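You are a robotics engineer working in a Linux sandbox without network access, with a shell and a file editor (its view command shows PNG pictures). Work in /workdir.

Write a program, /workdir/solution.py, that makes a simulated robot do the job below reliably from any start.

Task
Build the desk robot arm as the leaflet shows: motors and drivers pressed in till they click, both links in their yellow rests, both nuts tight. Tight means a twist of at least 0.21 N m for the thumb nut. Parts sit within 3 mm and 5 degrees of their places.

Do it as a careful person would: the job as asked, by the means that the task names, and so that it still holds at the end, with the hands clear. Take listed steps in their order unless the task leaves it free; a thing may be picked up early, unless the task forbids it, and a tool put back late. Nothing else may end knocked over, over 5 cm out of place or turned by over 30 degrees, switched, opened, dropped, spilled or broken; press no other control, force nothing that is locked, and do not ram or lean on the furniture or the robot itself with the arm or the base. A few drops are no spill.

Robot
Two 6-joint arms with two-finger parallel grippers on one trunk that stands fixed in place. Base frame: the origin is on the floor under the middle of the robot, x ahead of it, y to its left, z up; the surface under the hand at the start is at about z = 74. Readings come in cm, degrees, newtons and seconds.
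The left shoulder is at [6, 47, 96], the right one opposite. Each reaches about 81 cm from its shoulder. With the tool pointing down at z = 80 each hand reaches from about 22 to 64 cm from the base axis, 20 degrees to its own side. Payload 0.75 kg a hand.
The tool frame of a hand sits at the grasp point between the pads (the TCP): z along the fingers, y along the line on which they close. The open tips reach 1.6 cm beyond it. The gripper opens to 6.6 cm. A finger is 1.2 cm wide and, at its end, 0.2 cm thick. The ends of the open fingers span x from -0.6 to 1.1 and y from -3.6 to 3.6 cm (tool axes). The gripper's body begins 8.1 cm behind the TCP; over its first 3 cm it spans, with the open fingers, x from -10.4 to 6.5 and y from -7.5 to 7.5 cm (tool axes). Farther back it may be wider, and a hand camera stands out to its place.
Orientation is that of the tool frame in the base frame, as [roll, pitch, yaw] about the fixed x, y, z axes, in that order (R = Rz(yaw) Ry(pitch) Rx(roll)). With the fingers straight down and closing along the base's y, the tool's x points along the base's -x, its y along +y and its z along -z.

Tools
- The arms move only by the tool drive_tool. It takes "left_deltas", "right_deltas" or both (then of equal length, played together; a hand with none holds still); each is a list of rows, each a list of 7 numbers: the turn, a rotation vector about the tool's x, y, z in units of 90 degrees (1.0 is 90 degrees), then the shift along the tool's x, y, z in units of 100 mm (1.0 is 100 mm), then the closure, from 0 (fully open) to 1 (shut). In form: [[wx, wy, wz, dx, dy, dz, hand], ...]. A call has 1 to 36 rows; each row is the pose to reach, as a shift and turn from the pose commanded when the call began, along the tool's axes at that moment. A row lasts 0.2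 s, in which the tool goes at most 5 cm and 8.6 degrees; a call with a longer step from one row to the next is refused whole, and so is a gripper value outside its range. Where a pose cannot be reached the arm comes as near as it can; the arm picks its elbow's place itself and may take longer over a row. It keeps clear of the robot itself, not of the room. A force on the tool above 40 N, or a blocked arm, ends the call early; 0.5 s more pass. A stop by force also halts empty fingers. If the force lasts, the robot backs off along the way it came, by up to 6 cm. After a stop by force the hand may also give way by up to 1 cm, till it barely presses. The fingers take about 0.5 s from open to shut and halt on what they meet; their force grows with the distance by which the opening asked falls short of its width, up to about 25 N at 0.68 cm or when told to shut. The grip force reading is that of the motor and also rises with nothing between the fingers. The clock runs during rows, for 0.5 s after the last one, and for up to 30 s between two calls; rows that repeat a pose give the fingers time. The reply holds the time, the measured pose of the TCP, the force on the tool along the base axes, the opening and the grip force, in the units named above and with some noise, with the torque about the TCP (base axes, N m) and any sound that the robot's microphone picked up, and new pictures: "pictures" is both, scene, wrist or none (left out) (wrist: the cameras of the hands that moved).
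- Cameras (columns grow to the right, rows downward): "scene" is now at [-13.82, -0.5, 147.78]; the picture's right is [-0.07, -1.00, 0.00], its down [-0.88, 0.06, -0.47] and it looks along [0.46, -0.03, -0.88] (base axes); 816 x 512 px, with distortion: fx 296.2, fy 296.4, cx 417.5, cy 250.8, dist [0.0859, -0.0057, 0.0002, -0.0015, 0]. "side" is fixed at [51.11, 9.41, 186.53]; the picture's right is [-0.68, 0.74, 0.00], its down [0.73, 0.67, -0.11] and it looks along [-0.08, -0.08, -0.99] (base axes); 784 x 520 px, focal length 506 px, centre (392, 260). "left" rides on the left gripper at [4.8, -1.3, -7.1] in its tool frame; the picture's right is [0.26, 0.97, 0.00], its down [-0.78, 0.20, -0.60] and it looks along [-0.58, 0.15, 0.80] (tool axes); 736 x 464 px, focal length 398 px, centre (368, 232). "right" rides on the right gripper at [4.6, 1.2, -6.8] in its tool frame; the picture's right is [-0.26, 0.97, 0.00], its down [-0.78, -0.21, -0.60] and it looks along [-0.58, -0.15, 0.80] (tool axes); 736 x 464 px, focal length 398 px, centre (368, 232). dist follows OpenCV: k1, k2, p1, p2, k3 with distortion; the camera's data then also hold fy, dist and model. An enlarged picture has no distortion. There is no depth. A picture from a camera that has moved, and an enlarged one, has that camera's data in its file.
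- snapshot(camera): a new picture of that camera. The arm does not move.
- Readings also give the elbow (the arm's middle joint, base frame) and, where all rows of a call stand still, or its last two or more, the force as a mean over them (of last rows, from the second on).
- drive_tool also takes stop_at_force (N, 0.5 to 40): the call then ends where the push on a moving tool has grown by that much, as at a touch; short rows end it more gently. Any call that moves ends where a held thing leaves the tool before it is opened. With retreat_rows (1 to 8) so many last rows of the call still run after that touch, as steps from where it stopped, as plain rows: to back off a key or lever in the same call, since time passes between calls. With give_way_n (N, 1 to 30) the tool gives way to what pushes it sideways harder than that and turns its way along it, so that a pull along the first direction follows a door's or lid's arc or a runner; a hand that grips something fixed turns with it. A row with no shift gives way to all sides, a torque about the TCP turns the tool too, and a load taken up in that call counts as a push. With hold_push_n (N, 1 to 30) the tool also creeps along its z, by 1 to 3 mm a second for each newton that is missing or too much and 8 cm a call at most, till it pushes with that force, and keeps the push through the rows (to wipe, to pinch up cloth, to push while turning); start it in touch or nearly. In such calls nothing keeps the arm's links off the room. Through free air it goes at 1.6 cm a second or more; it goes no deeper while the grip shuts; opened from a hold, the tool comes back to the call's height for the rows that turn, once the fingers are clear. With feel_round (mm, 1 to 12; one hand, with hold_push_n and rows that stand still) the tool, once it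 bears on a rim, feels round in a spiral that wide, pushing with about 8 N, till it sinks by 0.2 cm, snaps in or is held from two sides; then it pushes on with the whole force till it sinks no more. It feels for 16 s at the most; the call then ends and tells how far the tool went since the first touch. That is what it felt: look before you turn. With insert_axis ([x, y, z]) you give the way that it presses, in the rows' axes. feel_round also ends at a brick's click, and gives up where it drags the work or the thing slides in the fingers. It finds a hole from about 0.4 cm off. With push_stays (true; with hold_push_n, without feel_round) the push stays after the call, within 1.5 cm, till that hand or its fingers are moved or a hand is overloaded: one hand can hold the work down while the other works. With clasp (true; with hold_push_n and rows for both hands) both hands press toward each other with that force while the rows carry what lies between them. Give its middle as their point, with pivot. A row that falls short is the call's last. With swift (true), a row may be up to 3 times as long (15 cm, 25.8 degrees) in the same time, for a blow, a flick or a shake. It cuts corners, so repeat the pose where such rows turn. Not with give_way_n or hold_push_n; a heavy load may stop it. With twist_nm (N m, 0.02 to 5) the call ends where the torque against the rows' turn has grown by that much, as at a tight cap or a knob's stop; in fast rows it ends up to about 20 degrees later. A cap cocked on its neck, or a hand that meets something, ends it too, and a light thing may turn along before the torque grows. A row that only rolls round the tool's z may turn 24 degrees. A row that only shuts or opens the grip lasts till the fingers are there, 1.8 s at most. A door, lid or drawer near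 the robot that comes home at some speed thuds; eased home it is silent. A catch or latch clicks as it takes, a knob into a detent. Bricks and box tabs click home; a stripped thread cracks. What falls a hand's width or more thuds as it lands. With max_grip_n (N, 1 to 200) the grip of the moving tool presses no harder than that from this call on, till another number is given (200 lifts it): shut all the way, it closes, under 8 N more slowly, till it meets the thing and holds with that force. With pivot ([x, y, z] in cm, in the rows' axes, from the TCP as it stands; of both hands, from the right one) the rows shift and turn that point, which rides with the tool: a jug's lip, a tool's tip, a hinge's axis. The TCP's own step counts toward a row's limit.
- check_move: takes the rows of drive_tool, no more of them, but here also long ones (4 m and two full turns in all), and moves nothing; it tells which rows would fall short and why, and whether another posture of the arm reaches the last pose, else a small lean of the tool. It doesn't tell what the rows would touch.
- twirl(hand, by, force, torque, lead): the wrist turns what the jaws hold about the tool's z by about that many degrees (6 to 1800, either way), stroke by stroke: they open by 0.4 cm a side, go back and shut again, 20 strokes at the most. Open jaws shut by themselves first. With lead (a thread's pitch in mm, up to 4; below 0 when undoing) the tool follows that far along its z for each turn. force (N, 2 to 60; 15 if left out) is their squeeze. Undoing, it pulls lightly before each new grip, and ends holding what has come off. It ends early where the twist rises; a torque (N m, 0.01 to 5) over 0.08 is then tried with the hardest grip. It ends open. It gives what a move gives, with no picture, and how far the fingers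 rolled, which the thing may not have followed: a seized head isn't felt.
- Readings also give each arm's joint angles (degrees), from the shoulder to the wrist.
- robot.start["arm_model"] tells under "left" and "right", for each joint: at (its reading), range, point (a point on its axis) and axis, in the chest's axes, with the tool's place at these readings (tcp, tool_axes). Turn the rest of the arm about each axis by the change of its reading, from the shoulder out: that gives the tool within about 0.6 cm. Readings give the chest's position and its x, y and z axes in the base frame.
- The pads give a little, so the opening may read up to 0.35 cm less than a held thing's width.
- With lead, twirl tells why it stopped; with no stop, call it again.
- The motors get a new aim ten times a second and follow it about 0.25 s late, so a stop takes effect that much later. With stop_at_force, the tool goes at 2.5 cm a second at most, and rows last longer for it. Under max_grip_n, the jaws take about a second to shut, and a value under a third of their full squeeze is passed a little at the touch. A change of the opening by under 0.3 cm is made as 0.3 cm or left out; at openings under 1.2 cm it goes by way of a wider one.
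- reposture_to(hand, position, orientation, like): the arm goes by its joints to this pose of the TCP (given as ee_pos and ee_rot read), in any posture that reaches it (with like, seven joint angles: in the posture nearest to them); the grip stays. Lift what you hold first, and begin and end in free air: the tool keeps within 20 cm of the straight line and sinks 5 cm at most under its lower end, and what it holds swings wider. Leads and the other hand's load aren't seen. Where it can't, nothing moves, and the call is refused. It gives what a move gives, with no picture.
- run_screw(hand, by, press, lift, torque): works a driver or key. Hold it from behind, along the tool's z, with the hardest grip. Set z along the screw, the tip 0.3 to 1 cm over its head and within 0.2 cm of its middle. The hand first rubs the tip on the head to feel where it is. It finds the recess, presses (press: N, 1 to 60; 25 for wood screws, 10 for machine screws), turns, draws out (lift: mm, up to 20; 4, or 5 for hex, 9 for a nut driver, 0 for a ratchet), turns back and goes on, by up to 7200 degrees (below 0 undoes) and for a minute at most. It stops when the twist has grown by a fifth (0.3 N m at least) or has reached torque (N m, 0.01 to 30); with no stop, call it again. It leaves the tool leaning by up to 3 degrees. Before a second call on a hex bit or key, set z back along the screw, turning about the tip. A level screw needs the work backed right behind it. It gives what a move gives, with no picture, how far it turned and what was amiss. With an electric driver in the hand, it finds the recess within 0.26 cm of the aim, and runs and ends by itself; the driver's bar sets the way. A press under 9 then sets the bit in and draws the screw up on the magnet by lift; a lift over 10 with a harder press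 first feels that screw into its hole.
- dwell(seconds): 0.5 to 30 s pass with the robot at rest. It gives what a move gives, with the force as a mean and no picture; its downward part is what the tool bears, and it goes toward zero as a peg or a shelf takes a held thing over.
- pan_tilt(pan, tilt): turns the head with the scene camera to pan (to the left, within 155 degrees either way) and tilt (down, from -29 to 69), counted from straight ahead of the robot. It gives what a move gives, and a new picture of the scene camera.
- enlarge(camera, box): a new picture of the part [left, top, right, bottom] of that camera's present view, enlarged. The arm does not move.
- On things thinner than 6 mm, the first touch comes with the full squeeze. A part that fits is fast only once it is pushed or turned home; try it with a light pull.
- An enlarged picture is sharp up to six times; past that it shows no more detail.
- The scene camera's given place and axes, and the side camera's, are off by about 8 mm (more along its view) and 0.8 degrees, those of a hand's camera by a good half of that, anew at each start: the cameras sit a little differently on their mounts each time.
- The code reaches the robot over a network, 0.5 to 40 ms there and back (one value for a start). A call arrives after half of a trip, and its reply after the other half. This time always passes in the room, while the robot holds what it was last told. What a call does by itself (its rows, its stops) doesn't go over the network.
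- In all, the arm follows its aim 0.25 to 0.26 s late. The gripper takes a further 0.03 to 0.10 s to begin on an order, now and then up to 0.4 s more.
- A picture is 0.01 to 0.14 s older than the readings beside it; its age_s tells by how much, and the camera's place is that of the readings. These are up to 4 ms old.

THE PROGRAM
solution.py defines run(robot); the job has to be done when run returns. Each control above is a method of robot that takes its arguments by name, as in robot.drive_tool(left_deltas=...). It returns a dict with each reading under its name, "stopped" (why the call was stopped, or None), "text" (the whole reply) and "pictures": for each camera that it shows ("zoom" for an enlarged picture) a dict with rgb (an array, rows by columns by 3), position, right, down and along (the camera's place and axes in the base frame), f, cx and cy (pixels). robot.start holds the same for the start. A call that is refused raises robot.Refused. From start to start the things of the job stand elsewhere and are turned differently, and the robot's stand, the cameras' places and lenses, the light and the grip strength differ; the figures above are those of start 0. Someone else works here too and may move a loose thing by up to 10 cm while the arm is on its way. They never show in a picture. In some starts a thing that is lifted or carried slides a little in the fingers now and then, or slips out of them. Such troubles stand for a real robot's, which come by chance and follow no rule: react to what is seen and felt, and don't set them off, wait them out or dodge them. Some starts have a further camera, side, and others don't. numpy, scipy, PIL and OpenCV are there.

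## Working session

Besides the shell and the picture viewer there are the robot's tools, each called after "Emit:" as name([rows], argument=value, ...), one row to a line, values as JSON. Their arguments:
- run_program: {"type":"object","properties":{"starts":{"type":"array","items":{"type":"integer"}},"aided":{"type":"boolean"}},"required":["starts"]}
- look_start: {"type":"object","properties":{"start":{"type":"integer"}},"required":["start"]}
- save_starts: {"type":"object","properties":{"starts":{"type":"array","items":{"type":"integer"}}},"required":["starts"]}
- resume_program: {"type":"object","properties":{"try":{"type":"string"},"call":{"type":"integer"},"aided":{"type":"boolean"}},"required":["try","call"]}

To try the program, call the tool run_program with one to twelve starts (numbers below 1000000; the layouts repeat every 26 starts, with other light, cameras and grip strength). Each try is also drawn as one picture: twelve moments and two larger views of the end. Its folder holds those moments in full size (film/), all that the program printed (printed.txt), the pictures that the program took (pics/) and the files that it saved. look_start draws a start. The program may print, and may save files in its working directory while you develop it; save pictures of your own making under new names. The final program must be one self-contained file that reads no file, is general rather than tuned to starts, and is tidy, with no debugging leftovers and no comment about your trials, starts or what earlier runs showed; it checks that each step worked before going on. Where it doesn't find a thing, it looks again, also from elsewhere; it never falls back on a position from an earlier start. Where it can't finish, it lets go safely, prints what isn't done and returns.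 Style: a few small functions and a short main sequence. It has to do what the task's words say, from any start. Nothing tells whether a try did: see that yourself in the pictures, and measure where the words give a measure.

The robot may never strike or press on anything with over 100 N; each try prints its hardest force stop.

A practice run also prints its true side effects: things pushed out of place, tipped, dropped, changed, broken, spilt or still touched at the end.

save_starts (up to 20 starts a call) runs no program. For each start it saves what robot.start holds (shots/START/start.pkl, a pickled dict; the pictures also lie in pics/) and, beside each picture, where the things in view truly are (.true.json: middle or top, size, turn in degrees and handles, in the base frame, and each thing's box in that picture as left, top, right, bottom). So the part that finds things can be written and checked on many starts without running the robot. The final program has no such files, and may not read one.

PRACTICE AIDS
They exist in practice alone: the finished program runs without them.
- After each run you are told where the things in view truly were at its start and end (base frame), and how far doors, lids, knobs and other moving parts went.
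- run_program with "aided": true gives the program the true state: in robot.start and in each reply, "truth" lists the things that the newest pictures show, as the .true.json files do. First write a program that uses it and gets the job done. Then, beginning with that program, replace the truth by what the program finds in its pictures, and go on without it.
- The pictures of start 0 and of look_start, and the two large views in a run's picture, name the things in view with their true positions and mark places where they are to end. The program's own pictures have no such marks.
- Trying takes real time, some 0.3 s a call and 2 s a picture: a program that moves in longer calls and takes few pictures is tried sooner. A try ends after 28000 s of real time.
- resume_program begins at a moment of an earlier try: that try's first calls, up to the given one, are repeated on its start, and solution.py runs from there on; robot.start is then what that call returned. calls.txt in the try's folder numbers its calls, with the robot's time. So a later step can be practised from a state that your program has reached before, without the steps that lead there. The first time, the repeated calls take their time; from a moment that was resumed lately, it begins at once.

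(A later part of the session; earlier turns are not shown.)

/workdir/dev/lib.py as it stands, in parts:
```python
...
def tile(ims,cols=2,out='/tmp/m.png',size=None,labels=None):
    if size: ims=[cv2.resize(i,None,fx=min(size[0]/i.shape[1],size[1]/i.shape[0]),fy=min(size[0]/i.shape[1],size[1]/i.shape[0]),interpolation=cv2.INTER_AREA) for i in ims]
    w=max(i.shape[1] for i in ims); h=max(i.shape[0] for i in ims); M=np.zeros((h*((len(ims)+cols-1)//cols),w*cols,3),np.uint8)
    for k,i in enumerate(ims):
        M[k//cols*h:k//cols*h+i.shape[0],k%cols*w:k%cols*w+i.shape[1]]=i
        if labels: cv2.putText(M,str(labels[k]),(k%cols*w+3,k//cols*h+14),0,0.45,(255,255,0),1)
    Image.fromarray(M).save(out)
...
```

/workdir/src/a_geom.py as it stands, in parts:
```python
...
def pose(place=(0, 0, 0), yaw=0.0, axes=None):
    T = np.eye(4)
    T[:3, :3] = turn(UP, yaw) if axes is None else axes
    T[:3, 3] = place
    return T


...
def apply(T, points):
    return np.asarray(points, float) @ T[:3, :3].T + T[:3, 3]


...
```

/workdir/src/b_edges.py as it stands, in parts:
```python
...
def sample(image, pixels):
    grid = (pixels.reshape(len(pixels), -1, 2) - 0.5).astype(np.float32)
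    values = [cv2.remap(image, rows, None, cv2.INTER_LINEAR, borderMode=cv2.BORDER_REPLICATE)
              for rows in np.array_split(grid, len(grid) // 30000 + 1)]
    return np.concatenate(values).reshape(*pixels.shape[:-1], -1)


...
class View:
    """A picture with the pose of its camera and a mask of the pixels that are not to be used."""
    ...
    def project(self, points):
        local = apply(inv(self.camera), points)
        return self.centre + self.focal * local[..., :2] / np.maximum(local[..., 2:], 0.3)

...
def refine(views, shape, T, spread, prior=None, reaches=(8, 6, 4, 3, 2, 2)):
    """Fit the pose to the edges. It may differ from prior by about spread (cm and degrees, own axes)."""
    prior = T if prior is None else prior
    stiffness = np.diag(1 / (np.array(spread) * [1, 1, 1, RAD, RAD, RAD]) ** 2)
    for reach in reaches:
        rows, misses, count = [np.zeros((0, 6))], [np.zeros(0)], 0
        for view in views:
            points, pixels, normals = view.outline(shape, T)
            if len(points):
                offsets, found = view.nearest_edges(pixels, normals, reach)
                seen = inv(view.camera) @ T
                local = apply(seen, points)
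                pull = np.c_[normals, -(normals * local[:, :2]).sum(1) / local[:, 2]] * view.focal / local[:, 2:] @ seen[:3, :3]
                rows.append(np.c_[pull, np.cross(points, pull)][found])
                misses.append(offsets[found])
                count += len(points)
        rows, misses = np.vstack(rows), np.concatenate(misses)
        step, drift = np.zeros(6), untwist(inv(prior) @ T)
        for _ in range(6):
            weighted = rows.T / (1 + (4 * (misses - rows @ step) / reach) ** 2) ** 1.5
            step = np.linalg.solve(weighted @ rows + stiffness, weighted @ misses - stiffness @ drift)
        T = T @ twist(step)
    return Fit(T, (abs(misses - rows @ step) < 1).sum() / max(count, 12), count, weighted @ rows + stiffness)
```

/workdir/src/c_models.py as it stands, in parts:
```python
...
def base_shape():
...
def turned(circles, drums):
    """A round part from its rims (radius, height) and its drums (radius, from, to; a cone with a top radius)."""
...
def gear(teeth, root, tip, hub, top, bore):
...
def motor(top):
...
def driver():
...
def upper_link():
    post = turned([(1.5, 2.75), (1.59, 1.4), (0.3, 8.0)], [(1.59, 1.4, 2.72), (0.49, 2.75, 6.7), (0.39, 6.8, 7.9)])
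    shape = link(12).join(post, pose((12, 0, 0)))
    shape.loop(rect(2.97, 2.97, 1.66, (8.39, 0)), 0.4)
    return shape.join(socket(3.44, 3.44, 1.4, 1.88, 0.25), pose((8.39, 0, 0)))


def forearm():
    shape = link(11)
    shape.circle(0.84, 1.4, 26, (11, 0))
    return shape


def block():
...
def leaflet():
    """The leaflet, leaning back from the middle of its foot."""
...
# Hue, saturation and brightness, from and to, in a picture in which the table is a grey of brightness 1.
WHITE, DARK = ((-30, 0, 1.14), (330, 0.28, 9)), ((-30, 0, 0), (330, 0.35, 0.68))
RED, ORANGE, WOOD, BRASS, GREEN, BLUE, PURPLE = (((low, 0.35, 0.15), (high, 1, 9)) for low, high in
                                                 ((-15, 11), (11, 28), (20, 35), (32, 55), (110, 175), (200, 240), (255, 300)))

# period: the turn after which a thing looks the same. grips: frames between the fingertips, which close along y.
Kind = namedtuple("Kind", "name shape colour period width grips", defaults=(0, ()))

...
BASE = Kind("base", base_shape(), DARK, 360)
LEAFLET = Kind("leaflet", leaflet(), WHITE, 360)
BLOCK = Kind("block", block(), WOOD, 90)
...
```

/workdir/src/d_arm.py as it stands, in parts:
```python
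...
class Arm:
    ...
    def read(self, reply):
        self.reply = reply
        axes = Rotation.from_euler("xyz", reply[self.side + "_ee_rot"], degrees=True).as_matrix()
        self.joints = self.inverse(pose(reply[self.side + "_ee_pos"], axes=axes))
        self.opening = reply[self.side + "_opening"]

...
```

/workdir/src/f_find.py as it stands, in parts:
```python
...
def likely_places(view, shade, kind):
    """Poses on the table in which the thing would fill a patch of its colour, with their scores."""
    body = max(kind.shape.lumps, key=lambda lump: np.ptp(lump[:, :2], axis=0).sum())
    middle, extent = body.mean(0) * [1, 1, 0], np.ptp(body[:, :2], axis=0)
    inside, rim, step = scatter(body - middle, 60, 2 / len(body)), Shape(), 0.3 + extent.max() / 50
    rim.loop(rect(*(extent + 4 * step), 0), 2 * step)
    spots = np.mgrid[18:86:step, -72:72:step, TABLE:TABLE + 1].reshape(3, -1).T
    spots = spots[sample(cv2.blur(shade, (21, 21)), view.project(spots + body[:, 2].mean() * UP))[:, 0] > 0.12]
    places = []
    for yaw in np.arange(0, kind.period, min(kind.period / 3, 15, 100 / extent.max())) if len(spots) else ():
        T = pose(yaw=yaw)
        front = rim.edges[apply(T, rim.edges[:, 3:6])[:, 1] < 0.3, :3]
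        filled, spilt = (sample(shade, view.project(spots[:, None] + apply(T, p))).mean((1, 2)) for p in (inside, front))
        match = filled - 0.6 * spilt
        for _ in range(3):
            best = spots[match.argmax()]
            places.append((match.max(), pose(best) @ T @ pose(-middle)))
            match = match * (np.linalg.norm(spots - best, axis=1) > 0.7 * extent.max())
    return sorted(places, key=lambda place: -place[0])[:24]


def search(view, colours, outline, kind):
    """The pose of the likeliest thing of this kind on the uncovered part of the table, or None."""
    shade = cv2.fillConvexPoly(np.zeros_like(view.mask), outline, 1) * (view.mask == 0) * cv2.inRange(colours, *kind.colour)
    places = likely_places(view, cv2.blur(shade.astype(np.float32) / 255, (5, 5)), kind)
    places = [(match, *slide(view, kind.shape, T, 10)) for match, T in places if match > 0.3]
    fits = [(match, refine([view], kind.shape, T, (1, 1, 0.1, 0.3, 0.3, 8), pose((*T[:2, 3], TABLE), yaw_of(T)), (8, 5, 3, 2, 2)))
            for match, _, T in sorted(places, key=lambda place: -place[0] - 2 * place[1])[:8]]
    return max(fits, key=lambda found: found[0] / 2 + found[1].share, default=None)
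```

```bash
cd /workdir; python3 - <<'E'
s=open('src/c_models.py').read()
s=s.replace('''WHITE, DARK = ((-30, 0, 1.14), (330, 0.28, 9)), ((-30, 0, 0), (330, 0.35, 0.68))
RED, ORANGE, WOOD, BRASS, GREEN, BLUE, PURPLE = (((low, 0.35, 0.15), (high, 1, 9)) for''','''WHITE, DARK = [((-30, 0, 1.14), (330, 0.28, 9))], [((-30, 0, 0), (330, 0.35, 0.68))]
RED, ORANGE, WOOD, BRASS, GREEN, BLUE, PURPLE = ([((low, 0.35, 0.15), (high, 1, 9))] for''').replace('leaflet(), WHITE,','leaflet(), WHITE + DARK,').replace('name shape colour period','name shape colours period')
open('src/c_models.py','w').write(s)
s=open('src/f_find.py').read()
s=s.replace('''    shade = cv2.fillConvexPoly(np.zeros_like(view.mask), outline, 1) * (view.mask == 0) * cv2.inRange(colours, *kind.colour)
    places = likely_places(view, cv2.blur(shade.astype(np.float32) / 255, (5, 5)), kind)''','''    shade = np.any([cv2.inRange(colours, *span) for span in kind.colours], axis=0) & (view.mask == 0)
    places = likely_places(view, cv2.blur(shade * cv2.fillConvexPoly(np.zeros(shade.shape, np.float32), outline, 1), (5, 5)), kind)''')
open('src/f_find.py','w').write(s)
E
python3 dev/t_find.py
```

```text
105 base 87/94/0.0 leaf 78/97/0.0 bloc 97/75/0.3 uppe 91/90/0.1 fore 85/86/0.2 bush 94/92/0.2 cup 77/83/0.1 nut 98/89/0.2 nut 97/86/32.4 driv 96/94/28.2 driv 92/96/0.2 smal 97/94/0.1 smal 97/93/0.1 larg 64/98/0.1 larg 71/94/0.2 tall 75/80/0.2 shor 71/79/0.0 bear 80/92/0.3 bear 77/89/0.2 bear - shor - larg - nut -  3.3s 28.0
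106 base 86/90/0.0 leaf 81/98/0.0 bloc 95/87/0.1 uppe 82/89/0.2 fore 87/82/0.4 bush 99/92/0.1 cup 75/80/0.3 nut 98/87/0.3 nut 91/91/41.9 driv 97/95/35.6 driv 97/94/0.4 smal 97/94/0.2 smal 97/88/0.3 larg 69/95/0.4 larg 66/91/0.3 tall 74/80/0.2 shor 67/79/0.3 bear 90/95/0.3 bear 90/90/0.3 bear - shor - larg - nut -  3.3s 23.0
107 base 87/92/0.0 leaf 78/97/0.0 bloc 100/97/0.1 uppe 88/84/0.3 fore 86/82/0.2 bush 98/91/0.2 cup 76/84/0.1 nut 98/91/51.5 nut 97/84/0.1 driv 96/93/29.7 driv 96/91/0.1 smal 96/94/0.2 smal 96/94/0.1 larg 72/91/0.1 larg 69/90/0.3 tall 72/84/0.2 shor 70/82/0.2 bear 86/93/0.2 bear 84/93/0.2 bear 39/60/20.4 shor - larg - nut -  3.2s 27.6
113 base 82/95/0.0 leaf 78/97/0.0 bloc 98/77/0.3 uppe 77/88/0.1 fore 87/89/0.1 bush 98/98/0.1 cup 76/82/0.1 nut 93/89/69.1 nut 88/80/0.1 driv 97/94/23.8 driv 96/89/0.1 smal 96/94/0.1 smal 97/88/0.2 larg 67/98/0.2 larg 65/93/0.2 tall 88/83/0.1 shor 70/82/0.2 bear 95/94/0.2 bear 81/96/0.1 bear 35/0/52.4 shor - larg - nut -  3.4s 27.8
114 base 84/90/0.0 leaf 79/97/0.0 bloc 99/93/0.3 uppe 89/86/0.0 fore 88/90/0.1 bush 99/97/0.1 cup 77/82/0.1 nut 93/85/0.1 nut 83/85/92.2 driv 96/93/19.1 driv 97/75/0.1 smal 94/95/0.1 smal 96/92/0.2 larg 68/91/0.2 larg 71/86/0.1 tall 84/86/0.2 shor 74/83/0.2 bear 88/97/0.2 bear 86/97/0.2 bear 32/83/43.3 shor - larg - nut -  3.4s 22.3
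116 base 88/94/0.0 leaf 83/97/0.0 bloc 86/83/0.3 uppe 89/85/0.2 fore 87/95/0.0 bush 99/95/0.1 cup 76/77/0.1 nut 94/97/0.1 nut 88/84/82.8 driv 94/94/0.2 driv 98/91/6.5 smal 97/95/0.1 smal 94/94/0.1 larg 66/98/0.1 larg 66/95/0.1 tall 85/89/0.1 shor 72/90/0.2 bear 89/93/0.2 bear 78/93/0.1 bear - shor - larg - nut -  3.4s 28.2
117 base 85/92/0.0 leaf 77/100/0.0 bloc 97/75/0.3 uppe 89/82/0.2 fore 89/90/0.1 bush 100/95/0.1 cup 79/83/0.1 nut 95/91/62.3 nut 96/88/0.2 driv 92/93/0.2 driv 97/89/28.5 smal 96/94/0.1 smal 95/90/0.4 larg 73/91/0.1 larg 71/31/28.3 tall 82/56/0.5 shor 72/79/0.1 bear 96/92/0.2 bear 88/85/0.2 bear 38/47/15.4 shor - larg 74/29/24.2 nut -  3.9s 27.7
120 base 83/92/0.0 leaf 81/97/0.0 bloc 96/81/0.3 uppe 89/88/0.3 fore 88/93/0.1 bush 97/95/0.1 cup 85/90/0.1 nut 95/92/0.3 nut 92/93/71.6 driv 96/93/0.1 driv 95/93/12.9 smal 96/92/0.0 smal 95/90/0.1 larg 66/95/0.1 larg 63/95/0.2 tall 81/84/0.0 shor 71/85/0.2 bear 91/93/0.2 bear 81/90/0.3 bear 31/43/29.9 shor - larg - nut -  3.3s 28.0
121 base 82/91/0.0 leaf 77/100/0.0 bloc 96/79/0.2 uppe 90/85/0.0 fore 89/86/0.1 bush 93/91/0.1 cup 72/84/0.1 nut 96/91/0.0 nut 81/85/65.6 driv 97/96/37.9 driv 96/96/0.2 smal 96/94/0.0 smal 97/94/0.1 larg 69/96/0.1 larg 71/33/48.2 tall 85/89/0.2 shor 72/88/0.2 bear 83/97/0.2 bear 88/92/0.2 bear 47/47/55.5 shor - larg 74/31/43.6 nut -  3.9s 22.7
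126 base 87/92/0.0 leaf 79/97/0.0 bloc 99/97/0.1 uppe 86/84/0.2 fore 85/85/0.1 bush 92/91/0.1 cup 79/84/0.1 nut 95/94/0.2 nut 94/86/52.9 driv 96/97/0.2 driv 95/93/28.4 smal 95/93/0.1 smal 97/84/0.1 larg 67/98/0.2 larg 70/95/0.1 tall 86/88/0.2 shor 70/89/0.1 bear 86/95/0.2 bear 76/89/0.1 bear - shor - larg - nut -  3.4s 27.8
```

```bash
cd /workdir; sed -i 's/^tile(ims\[:6\].*/tile([ims[6],ims[8]],1,size=(1400,740))/' dev/t_find.py; python3 dev/t_find.py >/dev/null
```

```text
(no output)
```

View /tmp/m.png

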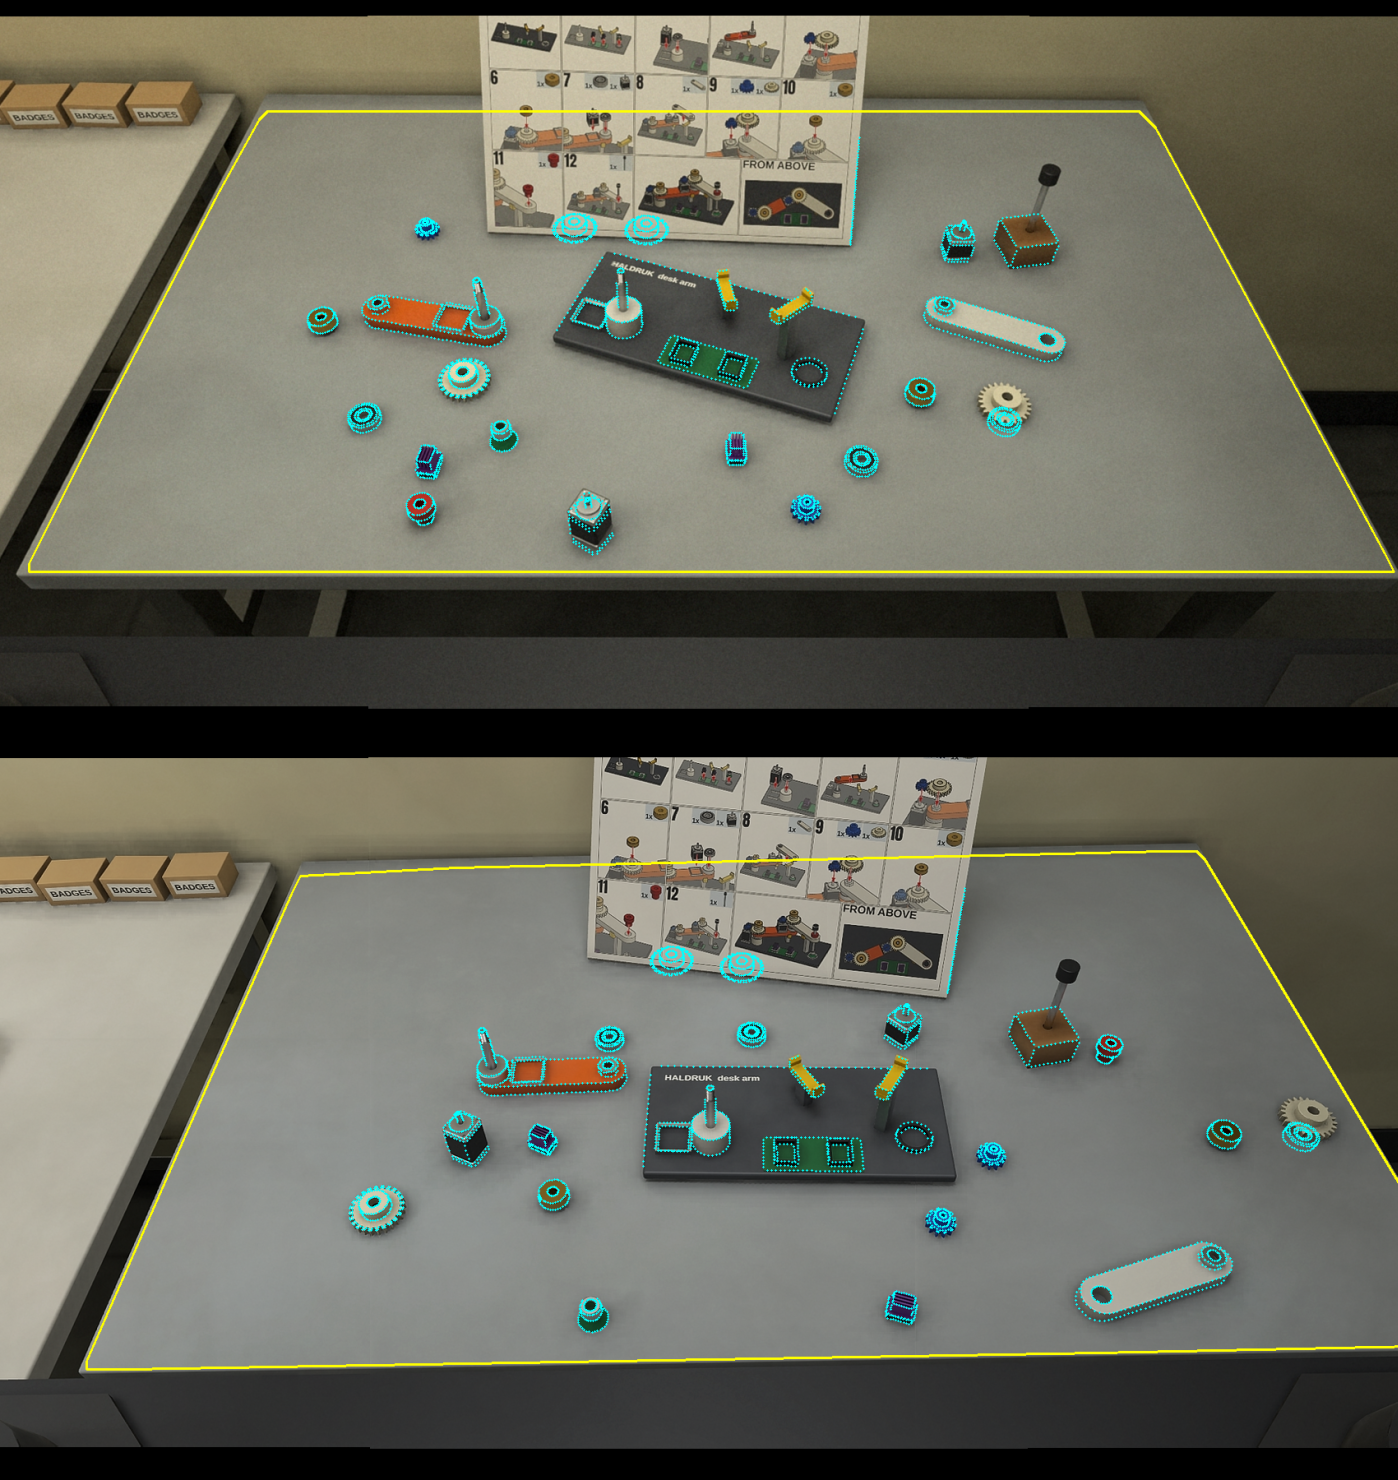

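```bash
cd /workdir; sed -i 's|/ max(count, 12), count|/ max(count, 50), count|' src/b_edges.py; sed -i 's/slide(view, kind.shape, T, 10)/slide(view, kind.shape, T, 14)/' src/f_find.py; python3 dev/t_find.py | cut -c1-400 | sed 's/bush.*smal/../'
cat > /tmp/t.py <<'E'
exec(open('/workdir/dev/lib.py').read())
ims=[]
for f in glob.glob('runs/01[56]*/log.pkl'):
    for e in pickle.load(open(f,'rb')):
        if e['name'] in('large gear',) and e['kind']=='under':
            z=e['zoom']; v=View(z,e['zcamera']); T=e['part']
            x,y=np.meshgrid(np.arange(-3.2,3.2,.014),np.arange(-3.2,3.2,.014))
            I=sample(v.rgb,v.project(apply(T,np.dstack([x,y,x*0])))).clip(0,255).astype(np.uint8); ims.append(I)
        if e['name'] in('small gear',) and e['kind']=='under':
            z=e['zoom']; v=View(z,e['zcamera']); T=e['part']
            x,y=np.meshgrid(np.arange(-2,2,.009),np.arange(-2,2,.009))
            I=sample(v.rgb,v.project(apply(T,np.dstack([x,y,x*0])))).clip(0,255).astype(np.uint8); ims.append(I)
z=glob.glob('runs/003_start0/pics/*zoom*.png'); print(z)
tile(ims,4)
E
python3 /tmp/t.py
```

```text
105 base 87/94/0.0 leaf 79/97/0.0 bloc 97/75/0.3 uppe 91/90/0.1 fore 85/86/0.2 .. 97/93/0.1 larg 64/98/0.1 larg 71/94/0.2 tall 80/77/0.2 shor 71/79/0.0 bear 80/92/0.3 bear 77/89/0.2 bear - shor - larg - nut -  3.6s 28.0
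106 base 87/90/0.0 leaf 81/98/0.0 bloc 95/87/0.1 uppe 82/89/0.2 fore 87/82/0.4 .. 97/88/0.3 larg 69/94/0.4 larg 66/91/0.3 tall 74/80/0.2 shor 67/81/0.3 bear 89/95/0.3 bear 90/90/0.3 bear - shor - larg - nut -  3.7s 23.0
107 base 89/91/0.0 leaf 78/97/0.0 bloc 100/96/0.1 uppe 88/84/0.3 fore 86/82/0.2 .. 95/94/0.2 larg 72/91/0.1 larg 69/90/0.2 tall 72/84/0.2 shor 70/81/0.2 bear 86/92/0.2 bear 84/93/0.2 bear 41/40/20.7 shor - larg - nut -  3.7s 27.6
113 base 82/95/0.0 leaf 84/100/0.0 bloc 98/77/0.3 uppe 77/88/0.1 fore 87/89/0.1 .. 97/88/0.2 larg 67/98/0.2 larg 65/93/0.2 tall 87/84/0.1 shor 70/82/0.2 bear 95/94/0.2 bear 81/96/0.1 bear 31/37/22.0 shor - larg 32/53/33.7 nut -  4.0s 27.8
114 base 84/90/0.0 leaf 79/97/0.0 bloc 99/93/0.3 uppe 89/86/0.0 fore 88/90/0.1 .. 96/92/0.2 larg 68/91/0.2 larg 71/86/0.1 tall 84/86/0.2 shor 74/62/0.1 bear 88/97/0.2 bear 86/97/0.2 bear 32/50/43.3 shor - larg - nut -  3.9s 22.3
116 base 88/94/0.0 leaf 83/97/0.0 bloc 87/83/0.3 uppe 89/85/0.2 fore 87/95/0.0 .. 94/94/0.1 larg 66/98/0.1 larg 66/95/0.1 tall 85/89/0.1 shor 72/90/0.2 bear 89/94/0.2 bear 78/93/0.1 bear - shor - larg - nut -  3.5s 28.2
117 base 85/91/0.0 leaf 77/100/0.0 bloc 97/75/0.3 uppe 89/82/0.2 fore 89/90/0.1 .. 95/93/0.4 larg 73/91/0.1 larg 73/32/24.1 tall 82/89/0.1 shor 72/78/0.1 bear 96/92/0.2 bear 88/85/0.2 bear 32/48/41.0 shor - larg 70/39/26.5 nut -  4.1s 27.7
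120 base 87/91/0.0 leaf 81/97/0.0 bloc 96/81/0.3 uppe 89/87/0.3 fore 88/93/0.1 .. 95/90/0.1 larg 66/95/0.1 larg 63/95/0.2 tall 84/82/0.0 shor 72/83/0.1 bear 91/93/0.2 bear 81/90/0.3 bear - shor - larg - nut -  3.5s 28.0
121 base 85/91/0.0 leaf 77/100/0.0 bloc 96/79/0.2 uppe 90/85/0.0 fore 89/85/0.1 .. 97/94/0.1 larg 69/96/0.1 larg 71/33/47.9 tall 85/88/0.2 shor 72/87/0.2 bear 83/97/0.2 bear 88/92/0.2 bear 47/48/55.5 shor - larg 60/86/0.2 nut -  4.2s 22.7
126 base 88/92/0.0 leaf 78/100/0.0 bloc 99/99/0.1 uppe 86/84/0.2 fore 85/84/0.1 .. 97/85/0.1 larg 70/95/0.1 larg 74/32/29.0 tall 84/87/0.2 shor 70/66/0.2 bear 86/95/0.2 bear 76/89/0.1 bear 40/58/22.2 shor - larg 84/31/29.2 nut -  4.0s 27.8
['runs/003_start0/pics/004_zoom.png', 'runs/003_start0/pics/003_zoom.png']
```

View /tmp/m.png

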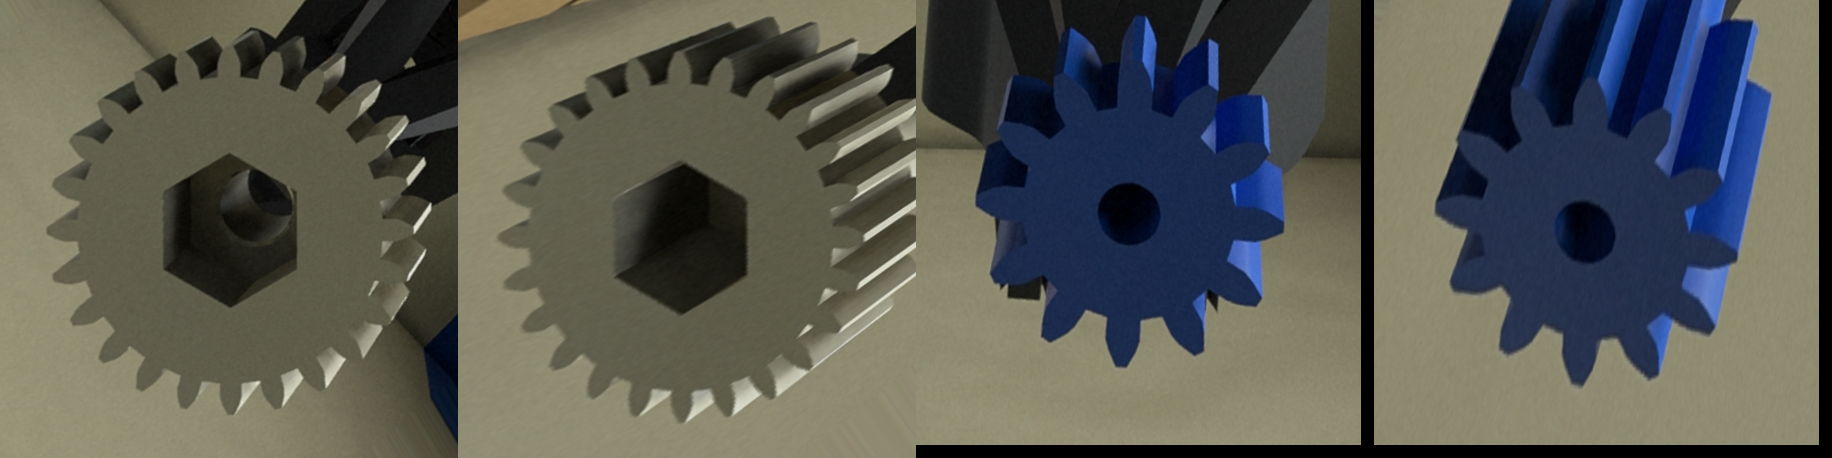

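```bash
cd /workdir
python3 - <<'E'
s=open('src/c_models.py').read()
i=s.index('# period: the turn')
s=s[:i]+'''# period: the turn after which a thing looks the same. A grip's frame lies between the fingertips, which close along its y.
Kind = namedtuple("Kind", "name shape colours period grips", defaults=((),))
Grip = namedtuple("Grip", "frame width")


def across(width, height, x=0.0, yaws=(0,)):
    return [Grip(pose((x, 0, height), yaw), width) for yaw in yaws]


BASE = Kind("base", base_shape(), DARK, 360)
LEAFLET = Kind("leaflet", leaflet(), WHITE + DARK, 70)
BLOCK = Kind("block", block(), WOOD, 90)
UPPER_LINK = Kind("upper link", upper_link(), ORANGE, 360, across(3.56, 0.35, 1.2, (0, 180)))
FOREARM = Kind("forearm link", forearm(), WHITE, 360, across(3.56, 0.35, 1.5, (0, 180)))
LARGE_GEAR = Kind("large gear", gear(24, 2.15, 2.6, 1.39, 1.8, 0.58), WHITE, 15, across(2.78, 1.0))
SMALL_GEAR = Kind("small gear", gear(12, 0.95, 1.4, 0.69, 1.7, 0.28), BLUE, 30, across(1.38, 1.0))
TALL_MOTOR = Kind("tall motor", motor(4.6), DARK, 90, across(2.8, 2.6))
SHORT_MOTOR = Kind("short motor", motor(3.2), DARK, 90, across(2.8, 1.6))
DRIVER = Kind("driver", driver(), PURPLE, 180, across(1.8, 1.25) + across(1.26, 1.25, 0, (90,)))
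BEARING = Kind("bearing", turned([(1.24, 0.9), (0.78, 0.9), (0.54, 0.86), (1.48, 0.84), (1.48, 0.06)],
                                 [(1.48, 0.05, 0.88)]), DARK, 15, across(2.96, 0.3))
CUP = Kind("cup", turned([(1.29, 0.03), (0.89, 1.3), (0.88, 2.29), (0.54, 2.4)],
                         [(1.28, 0, 0.85, 0.7), (0.89, 1.3, 2.38)]), GREEN, 15, across(1.75, 1.55))
BUSH = Kind("bush", turned([(0.77, 0.04), (1.18, 1.43), (1.14, 2.38), (0.47, 2.4)],
                           [(0.79, 0, 1.43), (1.18, 1.43, 2.38)]), RED, 15, across(2.36, 1.7))
NUT = Kind("nut", turned([(1.41, 0.55), (1.32, 1.6), (0.51, 1.6)],
                         [(0.8, 0, 0.5), (1.41, 0.55, 1.55)]), BRASS, 15, across(2.8, 0.75))
ROD = Kind("rod", turned([(0.98, 10.11), (0.98, 11.59)],
                         [(0.4, 0.1, 10.11), (0.98, 10.11, 11.55)]), DARK, 15, across(1.92, 10.5))
PEDESTAL = Kind("pedestal", None, None, 15, across(3.7, 0))
SHELF = Kind("rest", None, None, 180, across(4.4, 0) + across(1.2, 0, 0, (90,)))

# A seat lies on the base or on the part of an earlier step. Its part meets it this high (entry) above its place.
Step = namedtuple("Step", "kind parent seat entry")
STEPS = {
    "cup": Step(CUP, "base", pose((11.36, -2.5, 1.5)), 0.4),
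    "first driver": Step(DRIVER, "base", pose((-1.21, -4.6, 1.56)), 0.7),
    "second driver": Step(DRIVER, "base", pose((3.97, -4.6, 1.56)), 0.7),
    "shoulder bearing": Step(BEARING, "base", pose((-8.49, -3, 3.92)), 5.5),
    "tall motor": Step(TALL_MOTOR, "base", pose((-12.11, -3, 1.5)), 0.5),
    "upper link": Step(UPPER_LINK, "base", pose((-8.49, -3, 4.83), 30), 4.6),
    "shoulder small gear": Step(SMALL_GEAR, "tall motor", pose((0, 0, 4.8), 15), 1.5),
    "shoulder large gear": Step(LARGE_GEAR, "upper link", pose((0, 0, 1.4)), 3.2),
    "shoulder nut": Step(NUT, "upper link", pose((0, 0, 3.2)), 1.4),
    "elbow bearing": Step(BEARING, "upper link", pose((12, 0, 2.73)), 5.3),
    "short motor": Step(SHORT_MOTOR, "upper link", pose((8.39, 0, 1.4)), 0.5),
    "forearm link": Step(FOREARM, "upper link", pose((12, 0, 3.6), -60), 4.4),
    "elbow small gear": Step(SMALL_GEAR, "short motor", pose((0, 0, 3.4), 15), 1.5),
    "elbow large gear": Step(LARGE_GEAR, "forearm link", pose((0, 0, 1.4)), 3.0),
    "elbow nut": Step(NUT, "forearm link", pose((0, 0, 3.2)), 1.2),
    "bush": Step(BUSH, "forearm link", pose((11, 0, 0)), 1.4),
    "rod": Step(ROD, "bush", pose((0, 0, -6)), 8.4),
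}
'''
open('src/c_models.py','w').write(s)
s=open('src/f_find.py').read()
s=s.replace('np.arange(0, kind.period, min(','np.arange(-kind.period / 2, kind.period / 2, min(')
s=s.replace('''    return max(fits, key=lambda found: found[0] / 2 + found[1].share, default=None)
''','''    fits = [(match / 2 + fit.share, fit.pose) for match, fit in fits if match > 0.45 and fit.share > 0.55]
    return max(fits, key=lambda found: found[0], default=(0, None))[1]
''')
open('src/f_find.py','w').write(s)
E
python3 - <<'E'
import pickle
s=pickle.load(open('/workdir/shots/0/start.pkl','rb')); print(s['arm_model']['left']['range'], s['arm_model']['left']['at'])
E
python3 -c "
from PIL import Image
a=Image.open('runs/003_start0/pics/003_zoom.png');b=Image.open('runs/003_start0/pics/004_zoom.png');print(a.size,b.size)
b.rotate(160,expand=True,resample=Image.BICUBIC).resize((1500,1150)).save('/tmp/m.png')"; ls -S runs/00[345]*/pics | head -40
```

```text
[[-175.0, 175.0], [-104.0, 70.0], [0.0, 0.0], [2.0, 178.0], [-175.0, 175.0], [-105.0, 126.0], [-175.0, 175.0]] [50.28, 7.85, 0.0, 80.84, 0.0, 92.0, 50.22]
(816, 510) (784, 520)
runs/003_start0/pics:
004_zoom.png
000_side.png
000_right.png
000_left.png
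001_right.png
001_left.png
000_scene.png
001_scene.png
003_zoom.png
002_scene.png
001_scene.json
000_scene.json
002_scene.json
001_right.json
000_right.json
000_left.json
003_zoom.json
004_zoom.json
000_side.json
001_left.json

runs/004_start0/pics:
003_right.png
002_right.png
000_side.png
004_right.png
005_right.png
000_right.png
007_right.png
000_left.png
000_scene.png
000_scene.json
000_right.json
003_right.json
000_left.json
002_right.json
007_right.json
005_right.json
004_right.json
```

```bash
cd /workdir; python3 - <<'E'
import pickle,cv2,numpy as np
from PIL import Image
D=pickle.load(open('/workdir/runs/018_start114/survey.pkl','rb'))
I=D['tiles'][1]['rgb'][:330,130:640]
Image.fromarray(cv2.resize(I,None,fx=2.6,fy=2.6,interpolation=cv2.INTER_CUBIC)).save('/tmp/m.png')
E
```

```text
(no output)
```

View /tmp/m.png

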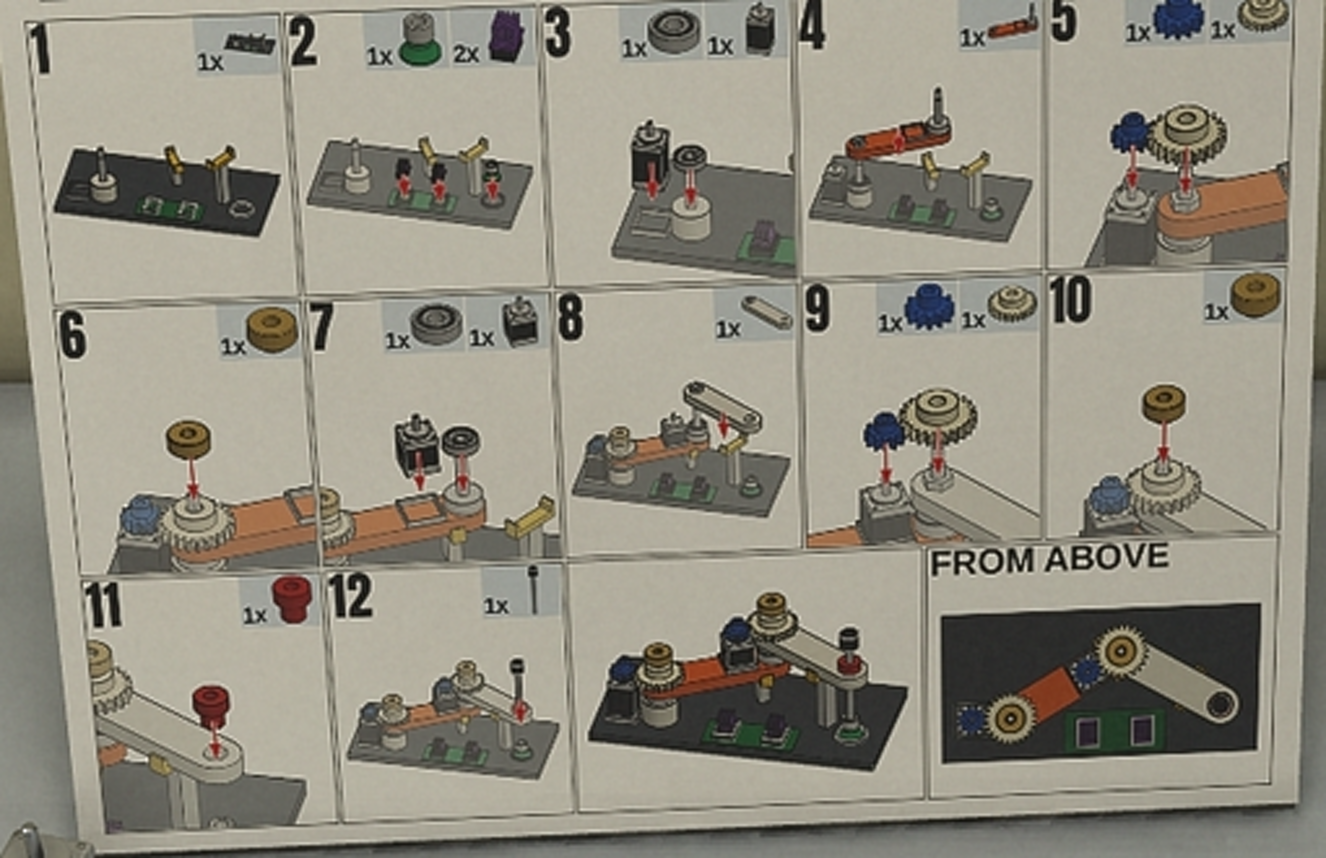

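```bash
cd /workdir; ls; wc -l src/*.py exp/*.py dev/*.py
```

```text
__pycache__
dev
exp
pics
runs
shots
solution.py
src
start0
   66 src/a_geom.py
  173 src/b_edges.py
  239 src/c_models.py
  140 src/d_arm.py
   65 src/e_calib.py
   71 src/f_find.py
   26 exp/common.py
   20 exp/drag.py
   53 exp/drag2.py
   48 exp/parts.py
    6 dev/build.py
   77 dev/fitparts.py
   12 dev/grid.py
   61 dev/id_base.py
   52 dev/id_finger.py
  142 dev/ident.py
   17 dev/kin.py
   16 dev/layouts.py
   30 dev/lib.py
   35 dev/lib0.py
   15 dev/mont.py
   16 dev/rm.py
   23 dev/t_find.py
 1403 total
```

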